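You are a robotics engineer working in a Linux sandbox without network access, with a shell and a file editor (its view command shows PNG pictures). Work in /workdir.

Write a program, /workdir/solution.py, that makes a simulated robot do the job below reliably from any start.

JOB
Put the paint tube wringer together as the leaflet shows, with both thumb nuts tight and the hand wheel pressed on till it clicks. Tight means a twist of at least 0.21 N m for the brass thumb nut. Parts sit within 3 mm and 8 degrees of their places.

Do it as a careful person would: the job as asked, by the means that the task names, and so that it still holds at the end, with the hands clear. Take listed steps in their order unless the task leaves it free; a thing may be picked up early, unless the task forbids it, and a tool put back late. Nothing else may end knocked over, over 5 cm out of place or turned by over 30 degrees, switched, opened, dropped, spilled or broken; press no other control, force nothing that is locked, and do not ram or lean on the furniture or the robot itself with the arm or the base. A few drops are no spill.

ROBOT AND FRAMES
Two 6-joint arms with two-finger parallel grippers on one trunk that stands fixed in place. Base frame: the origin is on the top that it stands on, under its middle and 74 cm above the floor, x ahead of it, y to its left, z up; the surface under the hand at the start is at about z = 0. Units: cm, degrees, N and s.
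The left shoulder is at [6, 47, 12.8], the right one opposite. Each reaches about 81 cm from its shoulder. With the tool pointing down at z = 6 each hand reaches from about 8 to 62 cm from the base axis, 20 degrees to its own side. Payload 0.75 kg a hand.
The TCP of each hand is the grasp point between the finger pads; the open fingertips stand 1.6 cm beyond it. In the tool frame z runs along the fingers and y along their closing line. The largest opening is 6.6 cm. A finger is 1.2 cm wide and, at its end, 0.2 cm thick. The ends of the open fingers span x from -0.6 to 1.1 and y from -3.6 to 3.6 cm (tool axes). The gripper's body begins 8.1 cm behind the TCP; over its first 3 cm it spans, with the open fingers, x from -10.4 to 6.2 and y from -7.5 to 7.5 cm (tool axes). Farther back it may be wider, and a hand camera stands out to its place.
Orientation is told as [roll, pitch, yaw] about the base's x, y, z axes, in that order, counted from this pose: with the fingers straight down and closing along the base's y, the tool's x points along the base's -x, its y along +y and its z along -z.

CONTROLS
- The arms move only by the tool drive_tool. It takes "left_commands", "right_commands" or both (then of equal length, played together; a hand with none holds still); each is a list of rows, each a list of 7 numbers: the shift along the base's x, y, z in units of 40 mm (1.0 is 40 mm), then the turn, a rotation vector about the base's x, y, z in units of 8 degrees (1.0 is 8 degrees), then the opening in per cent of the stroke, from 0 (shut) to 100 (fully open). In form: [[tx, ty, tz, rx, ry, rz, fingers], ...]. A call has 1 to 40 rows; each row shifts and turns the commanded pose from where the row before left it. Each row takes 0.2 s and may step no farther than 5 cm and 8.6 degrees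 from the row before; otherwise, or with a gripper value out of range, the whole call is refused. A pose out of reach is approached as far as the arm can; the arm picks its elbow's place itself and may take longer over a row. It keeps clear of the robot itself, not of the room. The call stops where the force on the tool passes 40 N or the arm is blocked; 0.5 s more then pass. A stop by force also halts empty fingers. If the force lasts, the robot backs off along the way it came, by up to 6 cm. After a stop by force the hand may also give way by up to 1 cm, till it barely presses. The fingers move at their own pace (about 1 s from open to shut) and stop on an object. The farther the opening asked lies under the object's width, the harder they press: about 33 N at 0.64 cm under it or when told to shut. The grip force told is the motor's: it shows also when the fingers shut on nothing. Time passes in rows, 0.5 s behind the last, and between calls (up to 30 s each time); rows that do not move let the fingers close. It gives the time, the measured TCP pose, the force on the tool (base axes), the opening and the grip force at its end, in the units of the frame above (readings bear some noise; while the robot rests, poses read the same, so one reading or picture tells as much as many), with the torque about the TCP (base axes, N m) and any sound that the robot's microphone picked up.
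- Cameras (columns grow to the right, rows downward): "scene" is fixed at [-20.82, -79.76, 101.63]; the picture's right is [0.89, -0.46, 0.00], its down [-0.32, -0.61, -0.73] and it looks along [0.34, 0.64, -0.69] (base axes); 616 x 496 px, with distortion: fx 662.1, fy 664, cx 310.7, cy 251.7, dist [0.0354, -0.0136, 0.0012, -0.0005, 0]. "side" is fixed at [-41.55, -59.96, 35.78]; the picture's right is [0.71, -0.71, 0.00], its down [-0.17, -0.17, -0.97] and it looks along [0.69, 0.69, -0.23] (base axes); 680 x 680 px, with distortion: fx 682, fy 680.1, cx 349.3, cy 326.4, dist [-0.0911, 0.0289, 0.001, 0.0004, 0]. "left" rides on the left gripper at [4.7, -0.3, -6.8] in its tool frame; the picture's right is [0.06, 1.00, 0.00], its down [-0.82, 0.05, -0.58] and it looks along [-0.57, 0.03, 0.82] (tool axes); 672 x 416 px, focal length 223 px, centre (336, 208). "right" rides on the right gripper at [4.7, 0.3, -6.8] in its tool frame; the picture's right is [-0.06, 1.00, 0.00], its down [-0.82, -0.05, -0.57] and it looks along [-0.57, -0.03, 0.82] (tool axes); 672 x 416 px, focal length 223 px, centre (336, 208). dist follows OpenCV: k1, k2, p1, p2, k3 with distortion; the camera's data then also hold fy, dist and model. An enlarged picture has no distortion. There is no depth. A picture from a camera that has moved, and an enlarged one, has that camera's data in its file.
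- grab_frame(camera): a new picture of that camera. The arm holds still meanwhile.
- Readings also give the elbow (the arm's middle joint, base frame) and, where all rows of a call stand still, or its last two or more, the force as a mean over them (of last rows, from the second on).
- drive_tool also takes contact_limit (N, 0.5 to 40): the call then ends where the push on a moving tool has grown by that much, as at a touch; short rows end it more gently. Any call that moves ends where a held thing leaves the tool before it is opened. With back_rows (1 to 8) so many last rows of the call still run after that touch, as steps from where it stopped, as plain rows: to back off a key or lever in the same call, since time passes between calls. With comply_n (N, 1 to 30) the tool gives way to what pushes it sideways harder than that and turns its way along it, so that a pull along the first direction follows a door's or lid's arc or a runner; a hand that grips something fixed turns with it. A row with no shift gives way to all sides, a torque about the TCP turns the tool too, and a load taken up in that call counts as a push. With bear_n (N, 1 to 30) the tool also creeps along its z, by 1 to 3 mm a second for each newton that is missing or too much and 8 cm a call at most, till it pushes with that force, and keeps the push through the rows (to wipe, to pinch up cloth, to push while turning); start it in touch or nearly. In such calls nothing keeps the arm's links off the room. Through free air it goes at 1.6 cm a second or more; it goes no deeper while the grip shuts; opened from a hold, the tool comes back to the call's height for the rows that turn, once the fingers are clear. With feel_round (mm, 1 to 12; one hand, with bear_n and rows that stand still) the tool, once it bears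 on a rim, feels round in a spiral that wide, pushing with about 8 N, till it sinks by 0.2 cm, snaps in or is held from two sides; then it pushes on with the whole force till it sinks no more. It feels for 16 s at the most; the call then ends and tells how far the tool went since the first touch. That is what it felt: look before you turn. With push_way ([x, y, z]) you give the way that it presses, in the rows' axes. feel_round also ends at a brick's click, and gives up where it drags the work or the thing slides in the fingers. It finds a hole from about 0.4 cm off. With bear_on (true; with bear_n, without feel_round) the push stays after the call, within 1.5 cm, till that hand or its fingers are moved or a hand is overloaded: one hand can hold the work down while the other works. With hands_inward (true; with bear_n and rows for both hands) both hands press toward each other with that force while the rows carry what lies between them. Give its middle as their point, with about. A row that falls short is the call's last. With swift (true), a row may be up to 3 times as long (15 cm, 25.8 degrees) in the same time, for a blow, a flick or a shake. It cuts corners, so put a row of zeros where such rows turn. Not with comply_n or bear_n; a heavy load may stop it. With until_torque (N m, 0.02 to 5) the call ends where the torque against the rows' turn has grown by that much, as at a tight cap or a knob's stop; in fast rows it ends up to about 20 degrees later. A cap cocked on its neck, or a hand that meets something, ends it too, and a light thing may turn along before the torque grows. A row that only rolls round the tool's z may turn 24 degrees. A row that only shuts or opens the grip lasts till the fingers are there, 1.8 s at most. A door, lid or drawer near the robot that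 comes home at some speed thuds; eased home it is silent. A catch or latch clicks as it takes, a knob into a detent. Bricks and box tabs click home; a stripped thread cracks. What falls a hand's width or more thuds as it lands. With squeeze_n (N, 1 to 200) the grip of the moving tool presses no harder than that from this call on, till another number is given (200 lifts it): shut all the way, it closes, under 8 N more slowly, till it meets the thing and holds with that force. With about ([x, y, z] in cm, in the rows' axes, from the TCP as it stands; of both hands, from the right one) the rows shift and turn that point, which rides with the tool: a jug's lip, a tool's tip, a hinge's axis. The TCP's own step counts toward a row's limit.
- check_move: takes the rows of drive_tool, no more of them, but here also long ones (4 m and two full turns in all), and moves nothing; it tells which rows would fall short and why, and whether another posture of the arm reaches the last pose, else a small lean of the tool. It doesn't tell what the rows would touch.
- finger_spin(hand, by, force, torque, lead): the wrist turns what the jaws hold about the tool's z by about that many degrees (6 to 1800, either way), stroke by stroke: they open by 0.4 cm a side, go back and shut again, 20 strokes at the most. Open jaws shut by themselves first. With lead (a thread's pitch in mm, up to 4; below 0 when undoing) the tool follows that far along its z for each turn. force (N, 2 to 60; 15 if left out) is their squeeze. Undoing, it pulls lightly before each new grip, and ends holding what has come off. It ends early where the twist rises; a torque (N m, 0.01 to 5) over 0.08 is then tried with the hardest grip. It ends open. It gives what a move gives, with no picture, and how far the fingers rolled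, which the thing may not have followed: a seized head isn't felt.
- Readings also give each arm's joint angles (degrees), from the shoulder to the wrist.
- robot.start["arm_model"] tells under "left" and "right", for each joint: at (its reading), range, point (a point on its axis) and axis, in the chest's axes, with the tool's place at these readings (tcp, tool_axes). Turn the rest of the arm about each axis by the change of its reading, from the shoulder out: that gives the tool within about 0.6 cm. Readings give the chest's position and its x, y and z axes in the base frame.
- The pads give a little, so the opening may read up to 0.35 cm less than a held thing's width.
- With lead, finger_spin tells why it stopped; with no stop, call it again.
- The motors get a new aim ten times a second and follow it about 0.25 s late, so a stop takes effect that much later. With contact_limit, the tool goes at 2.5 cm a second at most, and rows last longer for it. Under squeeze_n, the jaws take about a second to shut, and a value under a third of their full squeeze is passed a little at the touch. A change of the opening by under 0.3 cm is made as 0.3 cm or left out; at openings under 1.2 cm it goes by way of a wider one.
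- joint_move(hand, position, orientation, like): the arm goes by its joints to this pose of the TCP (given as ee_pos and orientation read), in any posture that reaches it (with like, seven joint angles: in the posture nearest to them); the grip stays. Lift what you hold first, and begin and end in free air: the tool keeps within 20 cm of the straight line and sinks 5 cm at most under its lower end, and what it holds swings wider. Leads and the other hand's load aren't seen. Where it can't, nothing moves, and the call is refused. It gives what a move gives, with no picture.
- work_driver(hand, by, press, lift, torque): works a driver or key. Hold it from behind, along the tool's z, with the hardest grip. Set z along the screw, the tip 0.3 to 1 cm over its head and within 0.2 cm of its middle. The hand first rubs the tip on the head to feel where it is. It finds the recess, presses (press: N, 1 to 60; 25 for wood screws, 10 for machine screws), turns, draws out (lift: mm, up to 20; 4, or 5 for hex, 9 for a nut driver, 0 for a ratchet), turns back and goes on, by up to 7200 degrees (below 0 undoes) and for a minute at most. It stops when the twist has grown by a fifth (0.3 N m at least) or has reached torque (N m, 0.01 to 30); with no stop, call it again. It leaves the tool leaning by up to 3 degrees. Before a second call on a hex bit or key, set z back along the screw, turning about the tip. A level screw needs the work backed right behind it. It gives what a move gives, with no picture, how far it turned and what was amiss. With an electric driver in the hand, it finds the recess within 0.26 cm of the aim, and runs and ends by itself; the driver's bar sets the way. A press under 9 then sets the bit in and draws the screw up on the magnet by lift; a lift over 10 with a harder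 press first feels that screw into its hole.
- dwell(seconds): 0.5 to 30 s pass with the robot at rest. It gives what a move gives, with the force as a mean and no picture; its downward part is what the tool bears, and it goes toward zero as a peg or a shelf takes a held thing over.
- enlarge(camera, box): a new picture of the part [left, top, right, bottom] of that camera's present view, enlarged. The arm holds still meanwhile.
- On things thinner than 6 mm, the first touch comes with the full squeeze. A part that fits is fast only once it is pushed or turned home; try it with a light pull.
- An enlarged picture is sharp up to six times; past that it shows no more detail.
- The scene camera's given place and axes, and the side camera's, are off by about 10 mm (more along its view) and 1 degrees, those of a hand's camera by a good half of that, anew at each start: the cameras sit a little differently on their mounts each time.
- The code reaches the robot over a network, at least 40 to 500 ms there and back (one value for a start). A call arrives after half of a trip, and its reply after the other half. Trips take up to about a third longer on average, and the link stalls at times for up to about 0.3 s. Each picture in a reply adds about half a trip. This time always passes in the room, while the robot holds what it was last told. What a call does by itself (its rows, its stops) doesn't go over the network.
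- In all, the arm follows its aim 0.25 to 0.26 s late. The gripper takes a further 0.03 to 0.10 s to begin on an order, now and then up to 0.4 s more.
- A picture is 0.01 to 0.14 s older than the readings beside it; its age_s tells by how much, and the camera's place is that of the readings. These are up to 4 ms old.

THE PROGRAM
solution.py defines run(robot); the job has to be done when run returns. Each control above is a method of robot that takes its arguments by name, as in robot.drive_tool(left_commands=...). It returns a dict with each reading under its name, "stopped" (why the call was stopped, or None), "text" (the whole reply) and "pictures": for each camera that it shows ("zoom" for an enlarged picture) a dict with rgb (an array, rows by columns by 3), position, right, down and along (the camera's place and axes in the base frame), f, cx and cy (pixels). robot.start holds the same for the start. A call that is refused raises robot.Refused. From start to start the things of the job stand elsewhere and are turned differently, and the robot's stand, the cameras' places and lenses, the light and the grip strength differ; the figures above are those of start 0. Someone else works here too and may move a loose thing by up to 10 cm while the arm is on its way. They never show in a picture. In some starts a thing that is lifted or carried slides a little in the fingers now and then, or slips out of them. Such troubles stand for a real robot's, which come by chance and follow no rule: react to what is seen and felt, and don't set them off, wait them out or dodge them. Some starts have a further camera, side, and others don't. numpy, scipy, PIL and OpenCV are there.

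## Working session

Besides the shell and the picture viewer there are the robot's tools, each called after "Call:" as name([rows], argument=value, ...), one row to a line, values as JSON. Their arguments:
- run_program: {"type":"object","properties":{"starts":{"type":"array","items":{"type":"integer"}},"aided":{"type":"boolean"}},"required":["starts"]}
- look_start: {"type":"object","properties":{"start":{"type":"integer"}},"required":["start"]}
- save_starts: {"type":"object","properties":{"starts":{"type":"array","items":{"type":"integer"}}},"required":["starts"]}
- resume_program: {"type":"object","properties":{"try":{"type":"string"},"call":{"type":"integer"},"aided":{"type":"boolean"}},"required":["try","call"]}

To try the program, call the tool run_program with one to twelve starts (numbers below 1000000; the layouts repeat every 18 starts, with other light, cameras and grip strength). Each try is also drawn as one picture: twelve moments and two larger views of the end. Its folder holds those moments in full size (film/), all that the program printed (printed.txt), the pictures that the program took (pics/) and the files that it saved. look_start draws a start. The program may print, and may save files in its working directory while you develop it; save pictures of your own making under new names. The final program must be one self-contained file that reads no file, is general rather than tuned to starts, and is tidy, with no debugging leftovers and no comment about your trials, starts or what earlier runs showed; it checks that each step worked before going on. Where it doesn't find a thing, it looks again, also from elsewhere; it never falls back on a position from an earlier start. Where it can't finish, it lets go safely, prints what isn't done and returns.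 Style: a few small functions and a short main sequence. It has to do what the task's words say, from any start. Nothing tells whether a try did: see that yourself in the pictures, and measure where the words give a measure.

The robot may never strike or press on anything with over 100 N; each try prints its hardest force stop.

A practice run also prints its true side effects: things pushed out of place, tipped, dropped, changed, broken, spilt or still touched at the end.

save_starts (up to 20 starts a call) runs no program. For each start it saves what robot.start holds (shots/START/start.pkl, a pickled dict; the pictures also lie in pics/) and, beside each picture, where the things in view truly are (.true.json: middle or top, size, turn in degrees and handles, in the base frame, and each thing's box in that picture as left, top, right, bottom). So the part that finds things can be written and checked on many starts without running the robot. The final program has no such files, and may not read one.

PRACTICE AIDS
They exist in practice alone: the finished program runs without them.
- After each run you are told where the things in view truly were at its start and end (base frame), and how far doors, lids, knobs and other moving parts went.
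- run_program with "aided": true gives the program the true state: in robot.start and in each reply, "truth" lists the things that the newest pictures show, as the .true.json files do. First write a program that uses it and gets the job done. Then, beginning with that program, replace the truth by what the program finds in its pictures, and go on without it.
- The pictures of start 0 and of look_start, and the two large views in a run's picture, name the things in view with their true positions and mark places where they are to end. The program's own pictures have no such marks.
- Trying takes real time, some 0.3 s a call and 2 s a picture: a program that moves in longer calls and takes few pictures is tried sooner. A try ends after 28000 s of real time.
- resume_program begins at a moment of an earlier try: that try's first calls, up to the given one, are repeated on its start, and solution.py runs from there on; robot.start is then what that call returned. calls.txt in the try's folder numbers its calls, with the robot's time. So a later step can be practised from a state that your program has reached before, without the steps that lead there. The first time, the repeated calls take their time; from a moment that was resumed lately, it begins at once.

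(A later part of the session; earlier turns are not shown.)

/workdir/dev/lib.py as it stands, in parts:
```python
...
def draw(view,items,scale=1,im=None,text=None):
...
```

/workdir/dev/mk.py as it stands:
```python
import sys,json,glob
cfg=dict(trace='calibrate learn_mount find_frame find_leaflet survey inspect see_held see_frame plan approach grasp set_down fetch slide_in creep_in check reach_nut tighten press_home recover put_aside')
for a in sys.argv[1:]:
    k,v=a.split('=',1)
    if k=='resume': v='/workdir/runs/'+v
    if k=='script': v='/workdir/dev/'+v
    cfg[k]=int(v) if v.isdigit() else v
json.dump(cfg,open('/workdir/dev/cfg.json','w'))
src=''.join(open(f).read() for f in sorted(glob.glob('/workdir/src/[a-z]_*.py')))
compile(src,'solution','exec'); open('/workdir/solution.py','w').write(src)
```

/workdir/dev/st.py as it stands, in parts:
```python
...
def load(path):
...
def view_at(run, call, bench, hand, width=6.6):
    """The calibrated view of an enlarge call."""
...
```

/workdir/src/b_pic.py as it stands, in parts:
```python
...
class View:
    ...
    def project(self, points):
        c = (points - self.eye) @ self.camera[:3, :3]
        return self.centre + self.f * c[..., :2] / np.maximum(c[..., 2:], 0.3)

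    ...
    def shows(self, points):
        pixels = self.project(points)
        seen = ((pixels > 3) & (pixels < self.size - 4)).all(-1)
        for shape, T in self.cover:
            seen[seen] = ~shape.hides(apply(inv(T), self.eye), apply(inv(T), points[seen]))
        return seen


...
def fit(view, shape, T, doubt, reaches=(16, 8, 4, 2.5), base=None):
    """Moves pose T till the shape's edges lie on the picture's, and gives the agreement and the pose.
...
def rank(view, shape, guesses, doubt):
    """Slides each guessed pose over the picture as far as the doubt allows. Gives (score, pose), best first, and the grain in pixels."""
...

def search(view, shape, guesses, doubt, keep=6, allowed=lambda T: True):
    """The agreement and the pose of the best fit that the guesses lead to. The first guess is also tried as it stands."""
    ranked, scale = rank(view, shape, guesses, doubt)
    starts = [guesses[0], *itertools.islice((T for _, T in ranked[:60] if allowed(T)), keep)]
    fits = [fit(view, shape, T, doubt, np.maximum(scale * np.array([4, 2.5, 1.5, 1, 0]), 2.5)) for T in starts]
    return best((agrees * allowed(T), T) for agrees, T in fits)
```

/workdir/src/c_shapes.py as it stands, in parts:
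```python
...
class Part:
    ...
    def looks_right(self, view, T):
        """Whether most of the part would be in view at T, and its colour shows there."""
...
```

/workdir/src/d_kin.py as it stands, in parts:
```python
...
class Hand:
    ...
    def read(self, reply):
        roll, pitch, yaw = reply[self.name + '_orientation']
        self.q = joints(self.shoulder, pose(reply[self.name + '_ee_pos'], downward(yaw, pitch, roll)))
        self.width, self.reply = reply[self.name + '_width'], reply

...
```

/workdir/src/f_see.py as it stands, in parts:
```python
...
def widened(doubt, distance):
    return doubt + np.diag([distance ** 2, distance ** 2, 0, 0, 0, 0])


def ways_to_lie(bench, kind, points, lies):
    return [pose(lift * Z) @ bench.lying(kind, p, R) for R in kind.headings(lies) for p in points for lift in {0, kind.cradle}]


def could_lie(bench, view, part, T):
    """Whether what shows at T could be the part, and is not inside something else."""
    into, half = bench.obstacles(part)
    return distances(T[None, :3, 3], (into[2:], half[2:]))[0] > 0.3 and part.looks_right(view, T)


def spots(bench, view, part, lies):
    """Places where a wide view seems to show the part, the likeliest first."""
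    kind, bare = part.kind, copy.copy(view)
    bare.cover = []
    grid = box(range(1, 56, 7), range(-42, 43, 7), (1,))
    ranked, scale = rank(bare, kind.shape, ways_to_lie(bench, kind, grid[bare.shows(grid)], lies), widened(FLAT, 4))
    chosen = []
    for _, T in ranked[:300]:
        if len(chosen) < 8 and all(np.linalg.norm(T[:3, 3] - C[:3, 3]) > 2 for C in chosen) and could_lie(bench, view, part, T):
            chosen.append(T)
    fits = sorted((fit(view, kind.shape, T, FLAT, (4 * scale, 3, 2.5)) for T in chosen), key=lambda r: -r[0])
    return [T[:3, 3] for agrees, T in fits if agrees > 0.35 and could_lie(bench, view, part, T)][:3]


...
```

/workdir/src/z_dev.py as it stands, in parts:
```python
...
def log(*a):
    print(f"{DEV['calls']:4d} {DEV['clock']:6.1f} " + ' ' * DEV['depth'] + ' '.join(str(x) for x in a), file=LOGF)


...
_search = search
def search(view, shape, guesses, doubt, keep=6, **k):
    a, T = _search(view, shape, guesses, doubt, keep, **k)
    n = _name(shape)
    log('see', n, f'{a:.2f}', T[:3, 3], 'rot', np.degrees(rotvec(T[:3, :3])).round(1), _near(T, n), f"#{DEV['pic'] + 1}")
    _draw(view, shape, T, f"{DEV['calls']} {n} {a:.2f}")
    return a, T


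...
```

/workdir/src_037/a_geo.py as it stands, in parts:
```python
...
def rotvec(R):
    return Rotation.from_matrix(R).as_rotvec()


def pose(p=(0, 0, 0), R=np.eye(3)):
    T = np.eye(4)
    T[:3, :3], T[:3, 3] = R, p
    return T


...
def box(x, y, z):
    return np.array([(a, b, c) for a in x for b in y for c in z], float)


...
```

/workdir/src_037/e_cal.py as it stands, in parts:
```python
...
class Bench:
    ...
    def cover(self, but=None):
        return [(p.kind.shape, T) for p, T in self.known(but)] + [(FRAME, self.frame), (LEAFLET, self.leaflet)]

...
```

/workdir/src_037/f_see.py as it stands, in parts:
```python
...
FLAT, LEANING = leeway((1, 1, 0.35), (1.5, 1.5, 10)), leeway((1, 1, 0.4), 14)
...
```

```bash
cd /workdir && cat > dev/y4.py <<'EOF'
from st import *
ims=[]
for st,tp in ((21,(34.5,24,1.8)),(24,(39.1,23.8,1.8))):
    run=f'037_start{st}'
    ck=min(glob.glob(f'/workdir/runs/{run}/ck_*.pkl'),key=lambda f:int(f.split('_')[-1][:-4]))
    b=load(ck.split('runs/')[1]); h=b.hands['left']
    first=int([l for l in open(f'/workdir/runs/{run}/log.txt') if '> inspect' in l][0].split()[0])
    v,tool=view_at(run,first,b,h)
    for p in b.parts: p.pose=None
    v.cover[1:]=b.cover()
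    part=b.parts[6]; kind=part.kind
    bare=copy.copy(v); bare.cover=[]
    grid = box(range(1, 56, 7), range(-42, 43, 7), (1,))
    ranked, scale = rank(bare, kind.shape, ways_to_lie(b, kind, grid[bare.shows(grid)], kind.rests[:1]), widened(FLAT, 4))
    print(scale)
    n=0
    for i,(s,T) in enumerate(ranked[:300]):
        if np.linalg.norm(T[:3,3]-tp)<3 and n<5:
            n+=1
            a,F=fit(v,kind.shape,T,FLAT,(4*scale,3,2.5))
            print(i,round(s,2),T[:3,3],np.degrees(rotvec(T[:3,:3])),could_lie(b,v,part,T),round(a,2),F[:3,3],np.degrees(rotvec(F[:3,:3])),could_lie(b,v,part,F))
            if n==1: ims.append(draw(v,[(kind.shape,T),(kind.shape,F)],scale=3)[200:1000,900:1700])
    print([(round(s,2),T[:3,3].round(0).tolist()) for s,T in ranked[:10]])
cv2.imwrite('/workdir/v/a.png',np.hstack(ims))
EOF
cd dev && python3 y4.py
```

```text
1.4309822565290895
6 0.46 [34.05 24.41  1.79] [0. 0. 0.] True 0.39 [34.36 24.33  1.42] [-1.04 -1.73 -0.21] True
7 0.46 [34.23 24.17  0.99] [0. 0. 0.] True 0.41 [34.48 24.25  0.93] [-0.27 -2.95  0.22] True
59 0.37 [34.5  24.73  1.8 ] [0. 0. 0.] True 0.38 [34.31 24.67  1.59] [-0.01 -1.22  0.44] True
154 0.31 [32.75 24.64  1.78] [0.  0.  7.5] True 0.2 [32.84 24.58  1.82] [ 1.03 -1.04  3.66] True
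156 0.31 [34.71 24.7   1.  ] [0. 0. 0.] True 0.37 [34.41 24.57  1.2 ] [-0.63 -2.43  0.24] True
[(np.float32(0.48), [18.0, 24.0, 0.0]), (np.float32(0.48), [7.0, 5.0, 0.0]), (np.float32(0.48), [18.0, 24.0, 1.0]), (np.float32(0.47), [26.0, 7.0, 3.0]), (np.float32(0.46), [6.0, 4.0, 1.0]), (np.float32(0.46), [7.0, 5.0, 0.0]), (np.float32(0.46), [34.0, 24.0, 2.0]), (np.float32(0.46), [34.0, 24.0, 1.0]), (np.float32(0.45), [7.0, 5.0, 1.0]), (np.float32(0.45), [26.0, 7.0, 3.0])]
1.4389073004963773
0 0.5 [39.12 24.24  1.8 ] [0. 0. 0.] True 0.47 [38.99 24.49  1.8 ] [-0.11 -0.49  0.4 ] True
4 0.46 [39.08 23.95  0.98] [0. 0. 0.] True 0.74 [39.04 23.67  1.66] [ 0.02 -0.77  0.3 ] True
10 0.44 [39.27 23.84  1.  ] [0. 0. 0.] True 0.76 [39.03 23.65  1.71] [-0.8  -0.72  0.11] True
14 0.43 [38.58 24.34  1.77] [0. 0. 0.] True 0.47 [39.   24.48  1.77] [-0.13 -0.58  0.43] True
19 0.42 [38.85 24.36  1.78] [0.  0.  7.5] True 0.42 [38.9  24.43  1.92] [ 1.46 -1.59  2.14] True
[(np.float32(0.5), [39.0, 24.0, 2.0]), (np.float32(0.49), [4.0, 0.0, 0.0]), (np.float32(0.48), [31.0, 6.0, 3.0]), (np.float32(0.47), [3.0, 0.0, 1.0]), (np.float32(0.46), [39.0, 24.0, 1.0]), (np.float32(0.46), [3.0, -0.0, 0.0]), (np.float32(0.46), [29.0, 9.0, 2.0]), (np.float32(0.46), [23.0, 24.0, 2.0]), (np.float32(0.45), [23.0, 24.0, 1.0]), (np.float32(0.44), [4.0, 0.0, 1.0])]
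```

View /workdir/v/a.png

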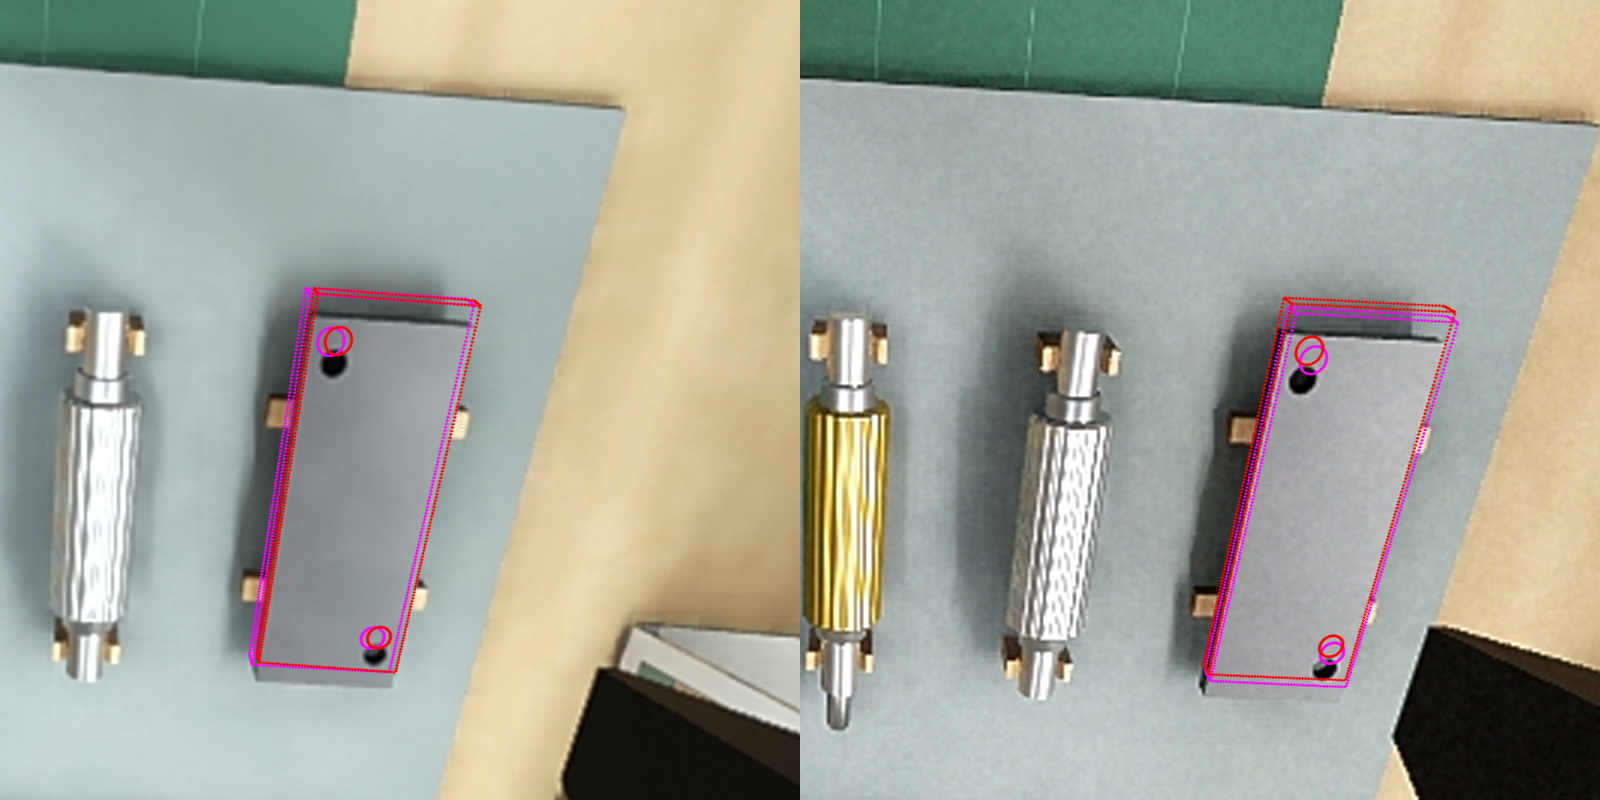

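```bash
cd /workdir && python3 - <<'EOF'
def sub(f,a,b):
    s=open('src/'+f).read(); assert s.count(a)==1,(f,a,s.count(a)); open('src/'+f,'w').write(s.replace(a,b))
sub('f_see.py','''    ranked, scale = rank(bare''','''    ranked, _ = rank(bare''')
sub('f_see.py','''    fits = sorted((fit(view, kind.shape, T, FLAT, (4 * scale, 3, 2.5)) for T in chosen), key=lambda r: -r[0])
    return [T[:3, 3] for agrees, T in fits if agrees > 0.35 and could_lie(bench, view, part, T)][:3]
''','''    near = box((0, -0.5, 0.5), (0, -0.5, 0.5), (0,))
    fits = [search(view, kind.shape, [pose(shift) @ T for shift in near], FLAT, 3, allowed) for T in chosen]
    return [T[:3, 3] for agrees, T in sorted(fits, key=lambda r: -r[0]) if agrees > 0.35][:3]
''')
sub('f_see.py','''    chosen = []
''','''    chosen, allowed = [], functools.partial(could_lie, bench, view, part)
''')
sub('f_see.py','''for C in chosen) and could_lie(bench, view, part, T):''','''for C in chosen) and allowed(T):''')
EOF
cat > dev/y5.py <<'EOF'
from st import *
import re
tot=collections.Counter()
for st in (18,19,21,22,24,27,28,32):
    run=f'037_start{st}'
    ck=min(glob.glob(f'/workdir/runs/{run}/ck_*.pkl'),key=lambda f:int(f.split('_')[-1][:-4]))
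    b=load(ck.split('runs/')[1]); end=int(ck.split('_')[-1][:-4])
    true={p:p.pose for p in b.parts}
    L=open(f'/workdir/runs/{run}/log.txt').read().split('\n')
    wide=[];prev=-9
    for l in L:
        r=re.match(r'\s*(\d+).*> inspect\s+(\w+)',l)
        if r and int(r[1])<end:
            if int(r[1])!=prev+1: wide.append((int(r[1]),r[2]))
            prev=int(r[1])
    for p in b.parts: p.pose=None
    for call,hn in wide[:2]:
        v,tool=view_at(run,call,b,b.hands[hn]); v.cover[1:]=b.cover()
        out=[]
        for i in (0,6,3,9,10,7,1,4):
            p=b.parts[i]; t=time.time()
            vis=[T[:3,3] for q,T in true.items() if q.name==p.name and p.looks_right(v,T)]
            if not vis: continue
            S=spots(b,v,p,p.kind.rests[:1]+p.kind.leans[:1])
            ranks=[next((k for k,s in enumerate(S) if np.linalg.norm((s-c)[:2])<1.2),'-') for c in vis]
            tot.update(ranks)
            out.append(f'{p.name[:5]}{ranks}{time.time()-t:.0f}s')
        print(st,hn,*out,flush=True)
print(tot)
EOF
cd dev && python3 y5.py
```

```text
18 left brass[0]11s bridg[0]5s steel[0]7s thumb[0]5s white[0]7s
18 right tube [0]3s hand ['-']5s thumb[0]3s white[1, 0]4s red p[0]3s
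19 left brass[0]8s bridg[0]3s steel[0]5s thumb[0]4s white[1]4s
19 right tube [0]5s hand [0]8s thumb[0, 1]5s white[0, 1]6s red p[0]4s
21 left brass[0]12s bridg[0]5s steel[0]6s tube [0]3s white[0]5s
21 right tube [0]3s thumb[0, '-']4s white[0, 1]4s
22 left brass[0]9s bridg[0]4s steel[0]5s tube [0]3s white['-']4s
22 right tube ['-']3s hand ['-']5s thumb[0, 1]4s white['-', '-']4s red p[0, 1]3s
24 left brass[0]9s bridg[0]4s steel[0]5s tube [0]3s
24 right hand [1]5s thumb[0]3s white[0, 1]4s red p['-']3s
27 left brass[0]9s bridg[0]4s steel[0]7s
27 right tube [0]4s thumb[0]5s white[0, 1]5s
28 left brass[0]11s bridg[0]5s steel[0]7s white['-']4s
28 right hand [0]5s thumb[0, 1]3s white[0, 1]4s red p[0]3s
32 left brass[0]9s bridg[0]4s steel[0]7s tube [0]5s
32 right tube [0]5s thumb[0]7s white[0, 1]8s red p[0]5s
Counter({0: 59, 1: 13, '-': 9})
```

```bash
cd /workdir && cat > dev/y6.py <<'EOF'
from st import *
import re
ims=[]
for st,k in ((18,1),(22,1),(28,0),(24,1)):
    run=f'037_start{st}'
    ck=min(glob.glob(f'/workdir/runs/{run}/ck_*.pkl'),key=lambda f:int(f.split('_')[-1][:-4]))
    b=load(ck.split('runs/')[1]); end=int(ck.split('_')[-1][:-4])
    L=open(f'/workdir/runs/{run}/log.txt').read().split('\n')
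    wide=[];prev=-9
    for l in L:
        r=re.match(r'\s*(\d+).*> inspect\s+(\w+)',l)
        if r and int(r[1])<end:
            if int(r[1])!=prev+1: wide.append((int(r[1]),r[2]))
            prev=int(r[1])
    call,hn=wide[k]
    v,tool=view_at(run,call,b,b.hands[hn])
    im=v.rgb[...,::-1].copy()
    for p in b.parts:
        u=v.project(p.pose[:3,3]); cv2.circle(im,(int(u[0]),int(u[1])),24,(255,0,255),1)
    ims.append(im)
cv2.imwrite('/workdir/v/a.png',np.vstack([np.hstack(ims[i:i+2]) for i in (0,2)]))
EOF
cd dev && python3 y6.py
```

```text
(no output)
```

View /workdir/v/a.png

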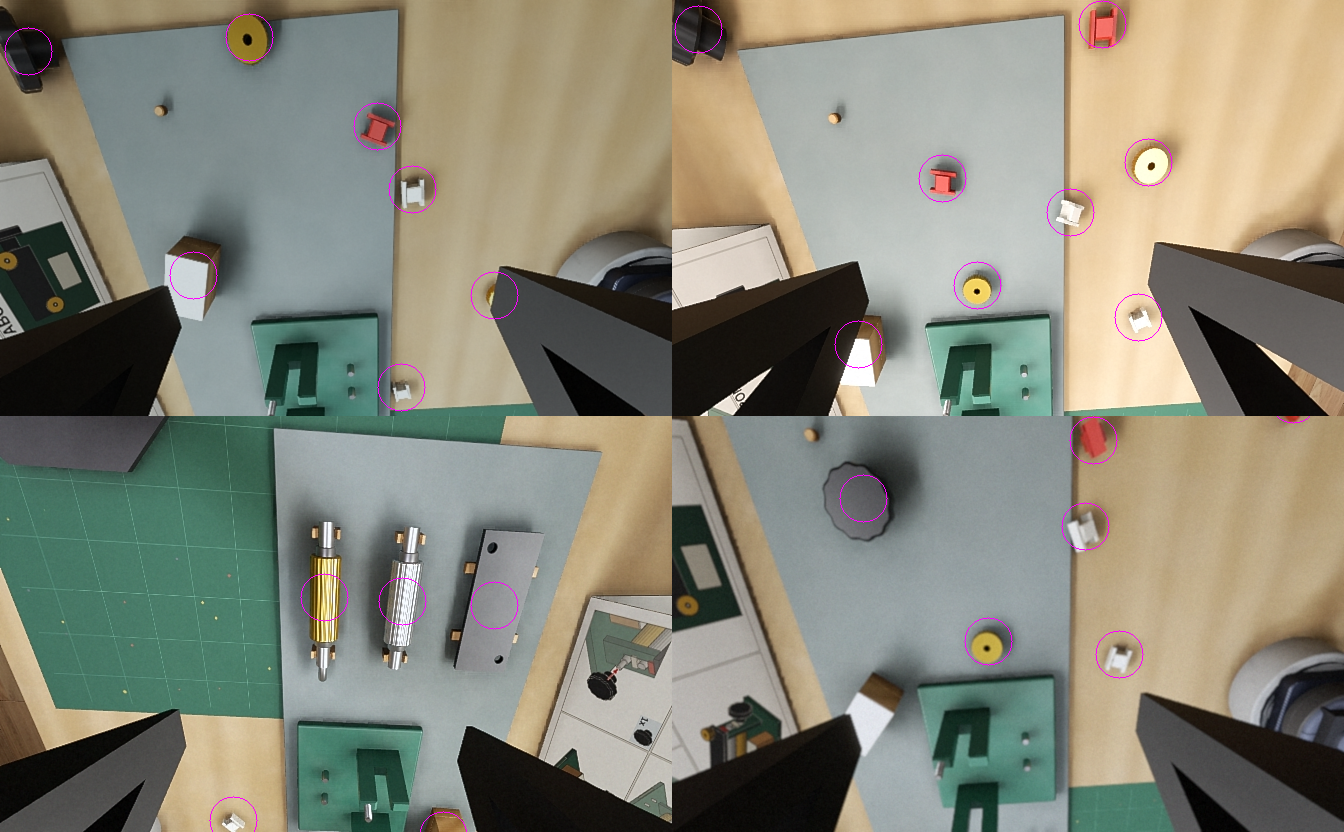

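```bash
cd /workdir && python3 dev/mk.py mishaps=8 && cat dev/cfg.json
```

```text
{"trace": "calibrate learn_mount find_frame find_leaflet survey inspect see_held see_frame plan approach grasp set_down fetch slide_in creep_in check reach_nut tighten press_home recover put_aside", "mishaps": 8}
```

Call:
run_program(starts=[36,40,45,37,39,42,46,44,43,53], aided=true)

```text
start 36: the program ran to its end; ended at 91 s after 27 calls; force stops 0; side effects: none; picture: runs/038_start36/film.png
truly, at the start (base frame, cm): brass roller middle [25.0, 28.2, 2.4], turned -54.0 degrees; steel roller middle [31.5, 29.0, 2.4], turned -55.0 degrees; white spacer block middle [19.7, 12.4, 0.7], turned 11.0 degrees; red pressure block middle [22.6, -14.8, 1.3], turned -112.0 degrees; white spacer block middle [19.5, -9.8, 0.7], turned -176.0 degrees; red pressure block middle [17.2, -24.1, 0.7], turned 146.0 degrees; bridge plate middle [39.5, 29.0, 1.8], turned -90.0 degrees; tube bed middle [39.4, -4.3, 3.0], turned -109.0 degrees; brass thumb nut middle [10.3, 0.6, 0.7], turned -158.0 degrees; brass thumb nut middle [31.5, -20.9, 1.3], turned 115.0 degrees; hand wheel middle [47.0, -21.3, 1.7], turned 150.0 degrees; wringer frame middle [29.0, 9.0, 6.5], turned -90.0 degrees; wringer board middle [33.0, 9.0, 1.3], turned -90.0 degrees; wringer leaflet middle [58.6, 6.8, 13.3], turned -88.0 degrees
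truly, at the end (base frame, cm): brass roller middle [25.0, 28.2, 2.4], turned -54.0 degrees; steel roller middle [31.5, 29.0, 2.4], turned -55.0 degrees; white spacer block middle [19.7, 12.4, 0.7], turned 11.0 degrees; red pressure block middle [22.6, -14.8, 1.3], turned -112.0 degrees; white spacer block middle [19.5, -9.8, 0.7], turned -176.0 degrees; red pressure block middle [17.2, -24.1, 0.7], turned 146.0 degrees; bridge plate middle [39.5, 29.0, 1.8], turned -90.0 degrees; tube bed middle [39.4, -4.3, 3.0], turned -109.0 degrees; brass thumb nut middle [10.3, 0.6, 0.7], turned -158.0 degrees; brass thumb nut middle [31.5, -20.9, 1.3], turned 115.0 degrees; hand wheel middle [47.0, -21.3, 1.7], turned 150.0 degrees; wringer frame middle [29.0, 9.0, 6.5], turned -90.0 degrees; wringer board middle [33.0, 9.0, 1.3], turned -90.0 degrees
                                                   ~~~~~^^^^^^^^^^^^^^^^^^^^^^^^^
  File "solution.py", line 880, in spots
    fits = [search(view, kind.shape, [pose(shift) @ T for shift in near], FLAT, 3, allowed) for T in chosen]
            ~~~~~~^^^^^^^^^^^^^^^^^^^^^^^^^^^^^^^^^^^^^^^^^^^^^^^^^^^^^^^^^^^^^^^^^^^^^^^^^
TypeError: search() takes from 4 to 5 positional arguments but 6 were given

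start 40: the program ran to its end; ended at 83 s after 27 calls; force stops 0; side effects: none; picture: runs/038_start40/film.png
truly, at the start (base frame, cm): brass roller middle [25.0, 28.2, 2.4], turned -55.0 degrees; steel roller middle [31.5, 29.0, 2.4], turned -56.0 degrees; white spacer block middle [13.1, 3.3, 0.7], turned -155.0 degrees; red pressure block middle [31.3, -11.9, 1.3], turned -102.0 degrees; white spacer block middle [20.5, -8.3, 1.1], turned 70.0 degrees; red pressure block middle [18.3, -21.0, 0.7], turned 179.0 degrees; bridge plate middle [39.5, 29.0, 1.8], turned -90.0 degrees; tube bed middle [42.1, 3.0, 3.0], turned 81.0 degrees; brass thumb nut middle [29.6, -2.0, 1.3], turned -119.0 degrees; brass thumb nut middle [13.9, -11.7, 0.7], turned 105.0 degrees; hand wheel middle [46.7, -23.1, 1.7], turned -113.0 degrees; wringer frame middle [29.0, 9.0, 6.5], turned -90.0 degrees; wringer board middle [33.0, 9.0, 1.3], turned -90.0 degrees; wringer leaflet middle [58.0, 11.2, 13.3], turned -92.0 degrees
truly, at the end (base frame, cm): brass roller middle [25.0, 28.2, 2.4], turned -55.0 degrees; steel roller middle [31.5, 29.0, 2.4], turned -56.0 degrees; white spacer block middle [13.1, 3.3, 0.7], turned -155.0 degrees; red pressure block middle [31.3, -11.9, 1.3], turned -102.0 degrees; white spacer block middle [20.5, -8.3, 1.1], turned 70.0 degrees; red pressure block middle [18.3, -21.0, 0.7], turned 179.0 degrees; bridge plate middle [39.5, 29.0, 1.8], turned -90.0 degrees; tube bed middle [42.1, 3.0, 3.0], turned 81.0 degrees; brass thumb nut middle [29.6, -2.0, 1.3], turned -119.0 degrees; brass thumb nut middle [13.9, -11.7, 0.7], turned 105.0 degrees; hand wheel middle [46.7, -23.1, 1.7], turned -113.0 degrees; wringer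 frame middle [29.0, 9.0, 6.5], turned -90.0 degrees; wringer board middle [33.0, 9.0, 1.3], turned -90.0 degrees; wringer leaflet middle [58.0, 11.2, 13.3], turned -92.0 degrees
                                                   ~~~~~^^^^^^^^^^^^^^^^^^^^^^^^^
  File "solution.py", line 880, in spots
    fits = [search(view, kind.shape, [pose(shift) @ T for shift in near], FLAT, 3, allowed) for T in chosen]
            ~~~~~~^^^^^^^^^^^^^^^^^^^^^^^^^^^^^^^^^^^^^^^^^^^^^^^^^^^^^^^^^^^^^^^^^^^^^^^^^
TypeError: search() takes from 4 to 5 positional arguments but 6 were given

start 45: the program ran to its end; ended at 87 s after 27 calls; force stops 0; side effects: none; picture: runs/038_start45/film.png
truly, at the start (base frame, cm): brass roller middle [25.0, 28.2, 2.4], turned -53.0 degrees; steel roller middle [31.5, 29.0, 2.4], turned -54.0 degrees; white spacer block middle [16.8, -3.1, 0.7], turned -172.0 degrees; red pressure block middle [29.8, -23.5, 0.9], turned -99.0 degrees; white spacer block middle [30.2, -9.2, 1.3], turned -90.0 degrees; red pressure block middle [23.6, -21.5, 1.3], turned 42.0 degrees; bridge plate middle [39.5, 29.0, 1.8], turned -90.0 degrees; tube bed middle [38.1, -3.4, 3.0], turned -32.0 degrees; brass thumb nut middle [25.5, -3.2, 1.3], turned -46.0 degrees; brass thumb nut middle [34.6, -24.9, 0.7], turned -122.0 degrees; hand wheel middle [50.0, -23.3, 1.5], turned 155.0 degrees; wringer frame middle [29.0, 9.0, 6.5], turned -90.0 degrees; wringer board middle [33.0, 9.0, 1.3], turned -90.0 degrees; wringer leaflet middle [59.2, 3.9, 13.3], turned -94.0 degrees
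truly, at the end (base frame, cm): brass roller middle [25.0, 28.2, 2.4], turned -53.0 degrees; steel roller middle [31.5, 29.0, 2.4], turned -54.0 degrees; white spacer block middle [16.8, -3.1, 0.7], turned -172.0 degrees; red pressure block middle [29.8, -23.5, 0.9], turned -99.0 degrees; white spacer block middle [30.2, -9.2, 1.3], turned -90.0 degrees; red pressure block middle [23.6, -21.5, 1.3], turned 42.0 degrees; bridge plate middle [39.5, 29.0, 1.8], turned -90.0 degrees; tube bed middle [38.1, -3.4, 3.0], turned -32.0 degrees; brass thumb nut middle [25.5, -3.2, 1.3], turned -46.0 degrees; brass thumb nut middle [34.6, -24.9, 0.7], turned -122.0 degrees; hand wheel middle [50.0, -23.3, 1.5], turned 155.0 degrees; wringer frame middle [29.0, 9.0, 6.5], turned -90.0 degrees; wringer board middle [33.0, 9.0, 1.3], turned -90.0 degrees
                                                   ~~~~~^^^^^^^^^^^^^^^^^^^^^^^^^
  File "solution.py", line 880, in spots
    fits = [search(view, kind.shape, [pose(shift) @ T for shift in near], FLAT, 3, allowed) for T in chosen]
            ~~~~~~^^^^^^^^^^^^^^^^^^^^^^^^^^^^^^^^^^^^^^^^^^^^^^^^^^^^^^^^^^^^^^^^^^^^^^^^^
TypeError: search() takes from 4 to 5 positional arguments but 6 were given

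start 37: the program ran to its end; ended at 83 s after 27 calls; force stops 0; side effects: none; picture: runs/038_start37/film.png
truly, at the start (base frame, cm): brass roller middle [25.0, 28.2, 2.4], turned -54.0 degrees; steel roller middle [31.5, 29.0, 2.4], turned -56.0 degrees; white spacer block middle [17.0, 3.4, 0.7], turned -153.0 degrees; red pressure block middle [10.0, -13.7, 0.7], turned 137.0 degrees; white spacer block middle [20.1, -9.5, 0.8], turned -100.0 degrees; red pressure block middle [11.5, -23.8, 0.7], turned -179.0 degrees; bridge plate middle [39.5, 29.0, 1.8], turned -90.0 degrees; tube bed middle [41.1, -6.0, 3.0], turned -70.0 degrees; brass thumb nut middle [12.6, 3.7, 0.7], turned 175.0 degrees; brass thumb nut middle [31.8, -20.8, 1.3], turned -15.0 degrees; hand wheel middle [37.3, -17.9, 2.1], turned -2.0 degrees; wringer frame middle [29.0, 9.0, 6.5], turned -90.0 degrees; wringer board middle [33.0, 9.0, 1.3], turned -90.0 degrees; wringer leaflet middle [57.9, -1.2, 13.3], turned -88.0 degrees; saucer leaflet middle [62.9, 56.5, 13.3], turned -90.0 degrees
truly, at the end (base frame, cm): brass roller middle [25.0, 28.2, 2.4], turned -54.0 degrees; steel roller middle [31.5, 29.0, 2.4], turned -56.0 degrees; white spacer block middle [17.0, 3.4, 0.7], turned -153.0 degrees; red pressure block middle [10.0, -13.7, 0.7], turned 137.0 degrees; white spacer block middle [20.1, -9.5, 0.8], turned -100.0 degrees; red pressure block middle [11.5, -23.8, 0.7], turned -179.0 degrees; bridge plate middle [39.5, 29.0, 1.8], turned -90.0 degrees; tube bed middle [41.1, -6.0, 3.0], turned -70.0 degrees; brass thumb nut middle [12.6, 3.7, 0.7], turned 175.0 degrees; brass thumb nut middle [31.8, -20.8, 1.3], turned -15.0 degrees;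 hand wheel middle [37.3, -17.9, 2.1], turned -2.0 degrees; wringer frame middle [29.0, 9.0, 6.5], turned -90.0 degrees; wringer board middle [33.0, 9.0, 1.3], turned -90.0 degrees
                                                   ~~~~~^^^^^^^^^^^^^^^^^^^^^^^^^
  File "solution.py", line 880, in spots
    fits = [search(view, kind.shape, [pose(shift) @ T for shift in near], FLAT, 3, allowed) for T in chosen]
            ~~~~~~^^^^^^^^^^^^^^^^^^^^^^^^^^^^^^^^^^^^^^^^^^^^^^^^^^^^^^^^^^^^^^^^^^^^^^^^^
TypeError: search() takes from 4 to 5 positional arguments but 6 were given

start 39: the program ran to its end; ended at 82 s after 27 calls; force stops 0; side effects: none; picture: runs/038_start39/film.png
truly, at the start (base frame, cm): brass roller middle [20.0, 23.2, 2.4], turned -56.0 degrees; steel roller middle [26.5, 24.0, 2.4], turned -57.0 degrees; white spacer block middle [15.0, 2.7, 0.8], turned -150.0 degrees; red pressure block middle [23.9, -23.6, 1.3], turned -50.0 degrees; white spacer block middle [25.6, -12.8, 1.3], turned 33.0 degrees; red pressure block middle [15.0, -29.8, 0.7], turned 52.0 degrees; bridge plate middle [34.5, 24.0, 1.8], turned -90.0 degrees; tube bed middle [34.9, 7.7, 3.0], turned 1.0 degrees; brass thumb nut middle [28.6, -6.4, 1.3], turned 81.0 degrees; brass thumb nut middle [1.8, -18.4, 0.7], turned -30.0 degrees; hand wheel middle [39.3, -24.6, 2.1], turned -102.0 degrees; wringer frame middle [24.0, 4.0, 6.5], turned -90.0 degrees; wringer board middle [28.0, 4.0, 1.3], turned -90.0 degrees; wringer leaflet middle [54.1, -1.0, 13.3], turned -92.0 degrees
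truly, at the end (base frame, cm): brass roller middle [20.0, 23.2, 2.4], turned -56.0 degrees; steel roller middle [26.5, 24.0, 2.4], turned -57.0 degrees; white spacer block middle [15.0, 2.7, 0.8], turned -150.0 degrees; red pressure block middle [23.9, -23.6, 1.3], turned -50.0 degrees; white spacer block middle [25.6, -12.8, 1.3], turned 33.0 degrees; red pressure block middle [15.0, -29.8, 0.7], turned 52.0 degrees; bridge plate middle [34.5, 24.0, 1.8], turned -90.0 degrees; tube bed middle [34.9, 7.7, 3.0], turned 1.0 degrees; brass thumb nut middle [28.6, -6.4, 1.3], turned 81.0 degrees; brass thumb nut middle [1.8, -18.4, 0.7], turned -30.0 degrees; hand wheel middle [39.3, -24.6, 2.1], turned -102.0 degrees; wringer frame middle [24.0, 4.0, 6.5], turned -90.0 degrees; wringer board middle [28.0, 4.0, 1.3], turned -90.0 degrees; saucer leaflet middle [57.9, 51.5, 13.3], turned -90.0 degrees
                                                   ~~~~~^^^^^^^^^^^^^^^^^^^^^^^^^
  File "solution.py", line 880, in spots
    fits = [search(view, kind.shape, [pose(shift) @ T for shift in near], FLAT, 3, allowed) for T in chosen]
            ~~~~~~^^^^^^^^^^^^^^^^^^^^^^^^^^^^^^^^^^^^^^^^^^^^^^^^^^^^^^^^^^^^^^^^^^^^^^^^^
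TypeError: search() takes from 4 to 5 positional arguments but 6 were given

start 42: the program ran to its end; ended at 85 s after 27 calls; force stops 0; side effects: none; picture: runs/038_start42/film.png
truly, at the start (base frame, cm): brass roller middle [25.0, 23.2, 2.4], turned -54.0 degrees; steel roller middle [31.5, 24.0, 2.4], turned -55.0 degrees; white spacer block middle [16.5, -4.3, 0.7], turned 165.0 degrees; red pressure block middle [19.6, -20.6, 0.9], turned 24.0 degrees; white spacer block middle [20.1, -14.9, 0.9], turned -159.0 degrees; red pressure block middle [6.0, -21.9, 0.7], turned -129.0 degrees; bridge plate middle [39.5, 24.0, 1.8], turned -90.0 degrees; tube bed middle [40.1, -1.7, 3.0], turned 48.0 degrees; brass thumb nut middle [28.5, -6.7, 1.3], turned -170.0 degrees; brass thumb nut middle [31.2, -26.2, 1.3], turned -17.0 degrees; hand wheel middle [36.3, -18.1, 2.1], turned -13.0 degrees; wringer frame middle [29.0, 4.0, 6.5], turned -90.0 degrees; wringer board middle [33.0, 4.0, 1.3], turned -90.0 degrees; wringer leaflet middle [58.4, -3.2, 13.3], turned -94.0 degrees
truly, at the end (base frame, cm): brass roller middle [25.0, 23.2, 2.4], turned -54.0 degrees; steel roller middle [31.5, 24.0, 2.4], turned -55.0 degrees; white spacer block middle [16.5, -4.3, 0.7], turned 165.0 degrees; red pressure block middle [19.6, -20.6, 0.9], turned 24.0 degrees; white spacer block middle [20.1, -14.9, 0.9], turned -159.0 degrees; red pressure block middle [6.0, -21.9, 0.7], turned -129.0 degrees; bridge plate middle [39.5, 24.0, 1.8], turned -90.0 degrees; tube bed middle [40.1, -1.7, 3.0], turned 48.0 degrees; brass thumb nut middle [28.5, -6.7, 1.3], turned -170.0 degrees; brass thumb nut middle [31.2, -26.2, 1.3], turned -17.0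 degrees; hand wheel middle [36.3, -18.1, 2.1], turned -13.0 degrees; wringer frame middle [29.0, 4.0, 6.5], turned -90.0 degrees; wringer board middle [33.0, 4.0, 1.3], turned -90.0 degrees
                                                   ~~~~~^^^^^^^^^^^^^^^^^^^^^^^^^
  File "solution.py", line 880, in spots
    fits = [search(view, kind.shape, [pose(shift) @ T for shift in near], FLAT, 3, allowed) for T in chosen]
            ~~~~~~^^^^^^^^^^^^^^^^^^^^^^^^^^^^^^^^^^^^^^^^^^^^^^^^^^^^^^^^^^^^^^^^^^^^^^^^^
TypeError: search() takes from 4 to 5 positional arguments but 6 were given

start 46: the program ran to its end; ended at 86 s after 27 calls; force stops 0; side effects: none; picture: runs/038_start46/film.png
truly, at the start (base frame, cm): brass roller middle [25.0, 28.2, 2.4], turned -54.0 degrees; steel roller middle [31.5, 29.0, 2.4], turned -56.0 degrees; white spacer block middle [14.4, 1.2, 0.7], turned 40.0 degrees; red pressure block middle [11.2, -10.6, 0.7], turned 161.0 degrees; white spacer block middle [46.4, -15.7, 0.9], turned 172.0 degrees; red pressure block middle [13.9, -27.2, 0.7], turned -119.0 degrees; bridge plate middle [39.5, 29.0, 1.8], turned -90.0 degrees; tube bed middle [40.2, 2.1, 3.0], turned -93.0 degrees; brass thumb nut middle [16.1, -6.1, 0.7], turned 77.0 degrees; brass thumb nut middle [29.7, -16.9, 1.3], turned -88.0 degrees; hand wheel middle [37.4, -21.4, 2.1], turned -92.0 degrees; wringer frame middle [29.0, 9.0, 6.5], turned -90.0 degrees; wringer board middle [33.0, 9.0, 1.3], turned -90.0 degrees; wringer leaflet middle [59.2, 9.6, 13.3], turned -86.0 degrees
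truly, at the end (base frame, cm): brass roller middle [25.0, 28.2, 2.4], turned -54.0 degrees; steel roller middle [31.5, 29.0, 2.4], turned -56.0 degrees; white spacer block middle [14.4, 1.2, 0.7], turned 40.0 degrees; red pressure block middle [11.2, -10.6, 0.7], turned 161.0 degrees; white spacer block middle [46.4, -15.7, 0.9], turned 172.0 degrees; red pressure block middle [13.9, -27.2, 0.7], turned -119.0 degrees; bridge plate middle [39.5, 29.0, 1.8], turned -90.0 degrees; tube bed middle [40.2, 2.1, 3.0], turned -93.0 degrees; brass thumb nut middle [16.1, -6.1, 0.7], turned 77.0 degrees; brass thumb nut middle [29.7, -16.9, 1.3], turned -88.0 degrees; hand wheel middle [37.4, -21.4, 2.1], turned -92.0 degrees; wringer frame middle [29.0, 9.0, 6.5], turned -90.0 degrees; wringer board middle [33.0, 9.0, 1.3], turned -90.0 degrees
                                                   ~~~~~^^^^^^^^^^^^^^^^^^^^^^^^^
  File "solution.py", line 880, in spots
    fits = [search(view, kind.shape, [pose(shift) @ T for shift in near], FLAT, 3, allowed) for T in chosen]
            ~~~~~~^^^^^^^^^^^^^^^^^^^^^^^^^^^^^^^^^^^^^^^^^^^^^^^^^^^^^^^^^^^^^^^^^^^^^^^^^
TypeError: search() takes from 4 to 5 positional arguments but 6 were given

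start 44: the program ran to its end; ended at 86 s after 27 calls; force stops 0; side effects: none; picture: runs/038_start44/film.png
truly, at the start (base frame, cm): brass roller middle [20.0, 23.2, 2.4], turned -53.0 degrees; steel roller middle [26.5, 24.0, 2.4], turned -54.0 degrees; white spacer block middle [13.4, -9.0, 0.7], turned -179.0 degrees; red pressure block middle [25.6, -24.0, 1.3], turned 152.0 degrees; white spacer block middle [19.5, -13.7, 1.3], turned -90.0 degrees; red pressure block middle [9.6, -29.8, 0.7], turned -167.0 degrees; bridge plate middle [34.5, 24.0, 1.8], turned -90.0 degrees; tube bed middle [36.4, -15.6, 3.0], turned -147.0 degrees; brass thumb nut middle [18.1, -7.9, 1.3], turned 100.0 degrees; brass thumb nut middle [29.4, -18.4, 1.3], turned -79.0 degrees; hand wheel middle [36.7, -28.4, 1.7], turned 152.0 degrees; wringer leaflet middle [51.5, 4.0, 13.3], turned -90.0 degrees; wringer frame middle [24.0, 4.0, 6.5], turned -90.0 degrees; wringer board middle [28.0, 4.0, 1.3], turned -90.0 degrees
truly, at the end (base frame, cm): brass roller middle [20.0, 23.2, 2.4], turned -53.0 degrees; steel roller middle [26.5, 24.0, 2.4], turned -54.0 degrees; white spacer block middle [13.4, -9.0, 0.7], turned -179.0 degrees; red pressure block middle [25.6, -24.0, 1.3], turned 152.0 degrees; white spacer block middle [19.5, -13.7, 1.3], turned -90.0 degrees; red pressure block middle [9.6, -29.8, 0.7], turned -167.0 degrees; bridge plate middle [34.5, 24.0, 1.8], turned -90.0 degrees; tube bed middle [36.4, -15.6, 3.0], turned -147.0 degrees; brass thumb nut middle [18.1, -7.9, 1.3], turned 100.0 degrees; brass thumb nut middle [29.4, -18.4, 1.3], turned -79.0 degrees; hand wheel middle [36.7, -28.4, 1.7], turned 152.0 degrees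; wringer frame middle [24.0, 4.0, 6.5], turned -90.0 degrees; wringer board middle [28.0, 4.0, 1.3], turned -90.0 degrees; saucer leaflet middle [57.9, 51.5, 13.3], turned -90.0 degrees; wringer leaflet middle [51.5, 4.0, 13.3], turned -90.0 degrees
                                                   ~~~~~^^^^^^^^^^^^^^^^^^^^^^^^^
  File "solution.py", line 880, in spots
    fits = [search(view, kind.shape, [pose(shift) @ T for shift in near], FLAT, 3, allowed) for T in chosen]
            ~~~~~~^^^^^^^^^^^^^^^^^^^^^^^^^^^^^^^^^^^^^^^^^^^^^^^^^^^^^^^^^^^^^^^^^^^^^^^^^
TypeError: search() takes from 4 to 5 positional arguments but 6 were given

start 43: the program ran to its end; ended at 86 s after 27 calls; force stops 0; side effects: none; picture: runs/038_start43/film.png
truly, at the start (base frame, cm): brass roller middle [25.0, 28.2, 2.4], turned -55.0 degrees; steel roller middle [31.5, 29.0, 2.4], turned -56.0 degrees; white spacer block middle [20.2, -6.0, 0.8], turned -173.0 degrees; red pressure block middle [12.2, -13.4, 0.7], turned -82.0 degrees; white spacer block middle [31.0, -8.8, 1.3], turned -36.0 degrees; red pressure block middle [12.8, -28.5, 0.7], turned 23.0 degrees; bridge plate middle [39.5, 29.0, 1.8], turned -90.0 degrees; tube bed middle [38.3, -8.8, 3.0], turned 20.0 degrees; brass thumb nut middle [12.0, 4.1, 0.7], turned 138.0 degrees; brass thumb nut middle [31.1, -14.4, 1.3], turned 122.0 degrees; hand wheel middle [44.0, -17.1, 2.1], turned -56.0 degrees; wringer frame middle [29.0, 9.0, 6.5], turned -90.0 degrees; wringer board middle [33.0, 9.0, 1.3], turned -90.0 degrees; wringer leaflet middle [58.1, 9.6, 13.3], turned -92.0 degrees
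truly, at the end (base frame, cm): brass roller middle [25.0, 28.2, 2.4], turned -55.0 degrees; steel roller middle [31.5, 29.0, 2.4], turned -56.0 degrees; white spacer block middle [20.2, -6.0, 0.8], turned -173.0 degrees; red pressure block middle [12.2, -13.4, 0.7], turned -82.0 degrees; white spacer block middle [31.0, -8.8, 1.3], turned -36.0 degrees; red pressure block middle [12.8, -28.5, 0.7], turned 23.0 degrees; bridge plate middle [39.5, 29.0, 1.8], turned -90.0 degrees; tube bed middle [38.3, -8.8, 3.0], turned 20.0 degrees; brass thumb nut middle [12.0, 4.1, 0.7], turned 138.0 degrees; brass thumb nut middle [31.1, -14.4, 1.3], turned 122.0 degrees; hand wheel middle [44.0, -17.1, 2.1], turned -56.0 degrees; wringer frame middle [29.0, 9.0, 6.5], turned -90.0 degrees; wringer board middle [33.0, 9.0, 1.3], turned -90.0 degrees; wringer leaflet middle [58.1, 9.6, 13.3], turned -92.0 degrees
                                                   ~~~~~^^^^^^^^^^^^^^^^^^^^^^^^^
  File "solution.py", line 880, in spots
    fits = [search(view, kind.shape, [pose(shift) @ T for shift in near], FLAT, 3, allowed) for T in chosen]
            ~~~~~~^^^^^^^^^^^^^^^^^^^^^^^^^^^^^^^^^^^^^^^^^^^^^^^^^^^^^^^^^^^^^^^^^^^^^^^^^
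TypeError: search() takes from 4 to 5 positional arguments but 6 were given

start 53: the program ran to its end; ended at 94 s after 27 calls; force stops 0; side effects: none; picture: runs/038_start53/film.png
truly, at the start (base frame, cm): brass roller middle [25.0, 28.2, 2.4], turned -56.0 degrees; steel roller middle [31.5, 29.0, 2.4], turned -57.0 degrees; white spacer block middle [20.5, -4.6, 1.1], turned -109.0 degrees; red pressure block middle [27.2, -26.6, 0.7], turned 21.0 degrees; white spacer block middle [21.3, -9.3, 1.3], turned -76.0 degrees; red pressure block middle [17.0, -25.6, 0.7], turned -13.0 degrees; bridge plate middle [39.5, 29.0, 1.8], turned -90.0 degrees; tube bed middle [41.6, 13.9, 3.0], turned 97.0 degrees; brass thumb nut middle [13.1, 4.3, 0.7], turned 32.0 degrees; brass thumb nut middle [16.9, -15.5, 0.7], turned 172.0 degrees; hand wheel middle [42.3, -16.8, 2.1], turned -46.0 degrees; wringer frame middle [29.0, 9.0, 6.5], turned -90.0 degrees; wringer board middle [33.0, 9.0, 1.3], turned -90.0 degrees; wringer leaflet middle [60.0, 4.7, 13.3], turned -91.0 degrees; saucer leaflet middle [62.8, 56.5, 13.3], turned -90.0 degrees
truly, at the end (base frame, cm): brass roller middle [25.0, 28.2, 2.4], turned -56.0 degrees; steel roller middle [31.5, 29.0, 2.4], turned -57.0 degrees; white spacer block middle [20.5, -4.6, 1.1], turned -109.0 degrees; red pressure block middle [27.2, -26.6, 0.7], turned 21.0 degrees; white spacer block middle [21.3, -9.3, 1.3], turned -76.0 degrees; red pressure block middle [17.0, -25.6, 0.7], turned -13.0 degrees; bridge plate middle [39.5, 29.0, 1.8], turned -90.0 degrees; tube bed middle [41.6, 13.9, 3.0], turned 97.0 degrees; brass thumb nut middle [13.1, 4.3, 0.7], turned 32.0 degrees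; brass thumb nut middle [16.9, -15.5, 0.7], turned 172.0 degrees; hand wheel middle [42.3, -16.8, 2.1], turned -46.0 degrees; wringer frame middle [29.0, 9.0, 6.5], turned -90.0 degrees; wringer board middle [33.0, 9.0, 1.3], turned -90.0 degrees
                                                   ~~~~~^^^^^^^^^^^^^^^^^^^^^^^^^
  File "solution.py", line 880, in spots
    fits = [search(view, kind.shape, [pose(shift) @ T for shift in near], FLAT, 3, allowed) for T in chosen]
            ~~~~~~^^^^^^^^^^^^^^^^^^^^^^^^^^^^^^^^^^^^^^^^^^^^^^^^^^^^^^^^^^^^^^^^^^^^^^^^^
TypeError: search() takes from 4 to 5 positional arguments but 6 were given
```

```bash
cd /workdir && python3 - <<'EOF'
s=open('src/z_dev.py').read()
s=s.replace('''def search(view, shape, guesses, doubt, keep=6, **k):
    a, T = _search(view, shape, guesses, doubt, keep, **k)
''','''def search(view, shape, guesses, doubt, keep=6, allowed=lambda T: True):
    a, T = _search(view, shape, guesses, doubt, keep, allowed)
    if keep == 3:
        return a, T
''')
open('src/z_dev.py','w').write(s)
EOF
rm -rf runs/038_*; python3 dev/mk.py mishaps=8 stop=2
```

```text
(no output)
```

Call:
run_program(starts=[36], aided=true)

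```text
start 36: the program ran to its end; ended at 387 s after 107 calls; force stops 0; side effects: none; picture: runs/039_start36/film.png
truly, at the start (base frame, cm): brass roller middle [25.0, 28.2, 2.4], turned -54.0 degrees; steel roller middle [31.5, 29.0, 2.4], turned -55.0 degrees; white spacer block middle [19.7, 12.4, 0.7], turned 11.0 degrees; red pressure block middle [22.6, -14.8, 1.3], turned -112.0 degrees; white spacer block middle [19.5, -9.8, 0.7], turned -176.0 degrees; red pressure block middle [17.2, -24.1, 0.7], turned 146.0 degrees; bridge plate middle [39.5, 29.0, 1.8], turned -90.0 degrees; tube bed middle [39.4, -4.3, 3.0], turned -109.0 degrees; brass thumb nut middle [10.3, 0.6, 0.7], turned -158.0 degrees; brass thumb nut middle [31.5, -20.9, 1.3], turned 115.0 degrees; hand wheel middle [47.0, -21.3, 1.7], turned 150.0 degrees; wringer frame middle [29.0, 9.0, 6.5], turned -90.0 degrees; wringer board middle [33.0, 9.0, 1.3], turned -90.0 degrees; wringer leaflet middle [58.6, 6.8, 13.3], turned -88.0 degrees
truly, at the end (base frame, cm): brass roller middle [31.0, 8.2, 5.8], turned -168.0 degrees; steel roller middle [31.5, 29.0, 2.4], turned -58.0 degrees; white spacer block middle [31.0, 4.5, 7.2], turned 90.0 degrees; red pressure block middle [22.6, -14.8, 1.3], turned -112.0 degrees; white spacer block middle [19.5, -9.8, 0.7], turned -176.0 degrees; red pressure block middle [17.2, -24.1, 0.7], turned 146.0 degrees; bridge plate middle [39.5, 29.0, 1.8], turned -90.0 degrees; tube bed middle [39.4, -4.3, 3.0], turned -109.0 degrees; brass thumb nut middle [10.3, 0.6, 0.7], turned -158.0 degrees; brass thumb nut middle [31.5, -20.9, 1.3], turned 115.0 degrees; hand wheel middle [47.0, -21.3, 1.7], turned 150.0 degrees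; wringer frame middle [29.0, 9.0, 6.5], turned -90.0 degrees; wringer board middle [33.0, 9.0, 1.3], turned -90.0 degrees; wringer leaflet middle [58.6, 6.8, 13.3], turned -88.0 degrees
```

```bash
cd /workdir && python3 dev/mk.py mishaps=8
```

```text
(no output)
```

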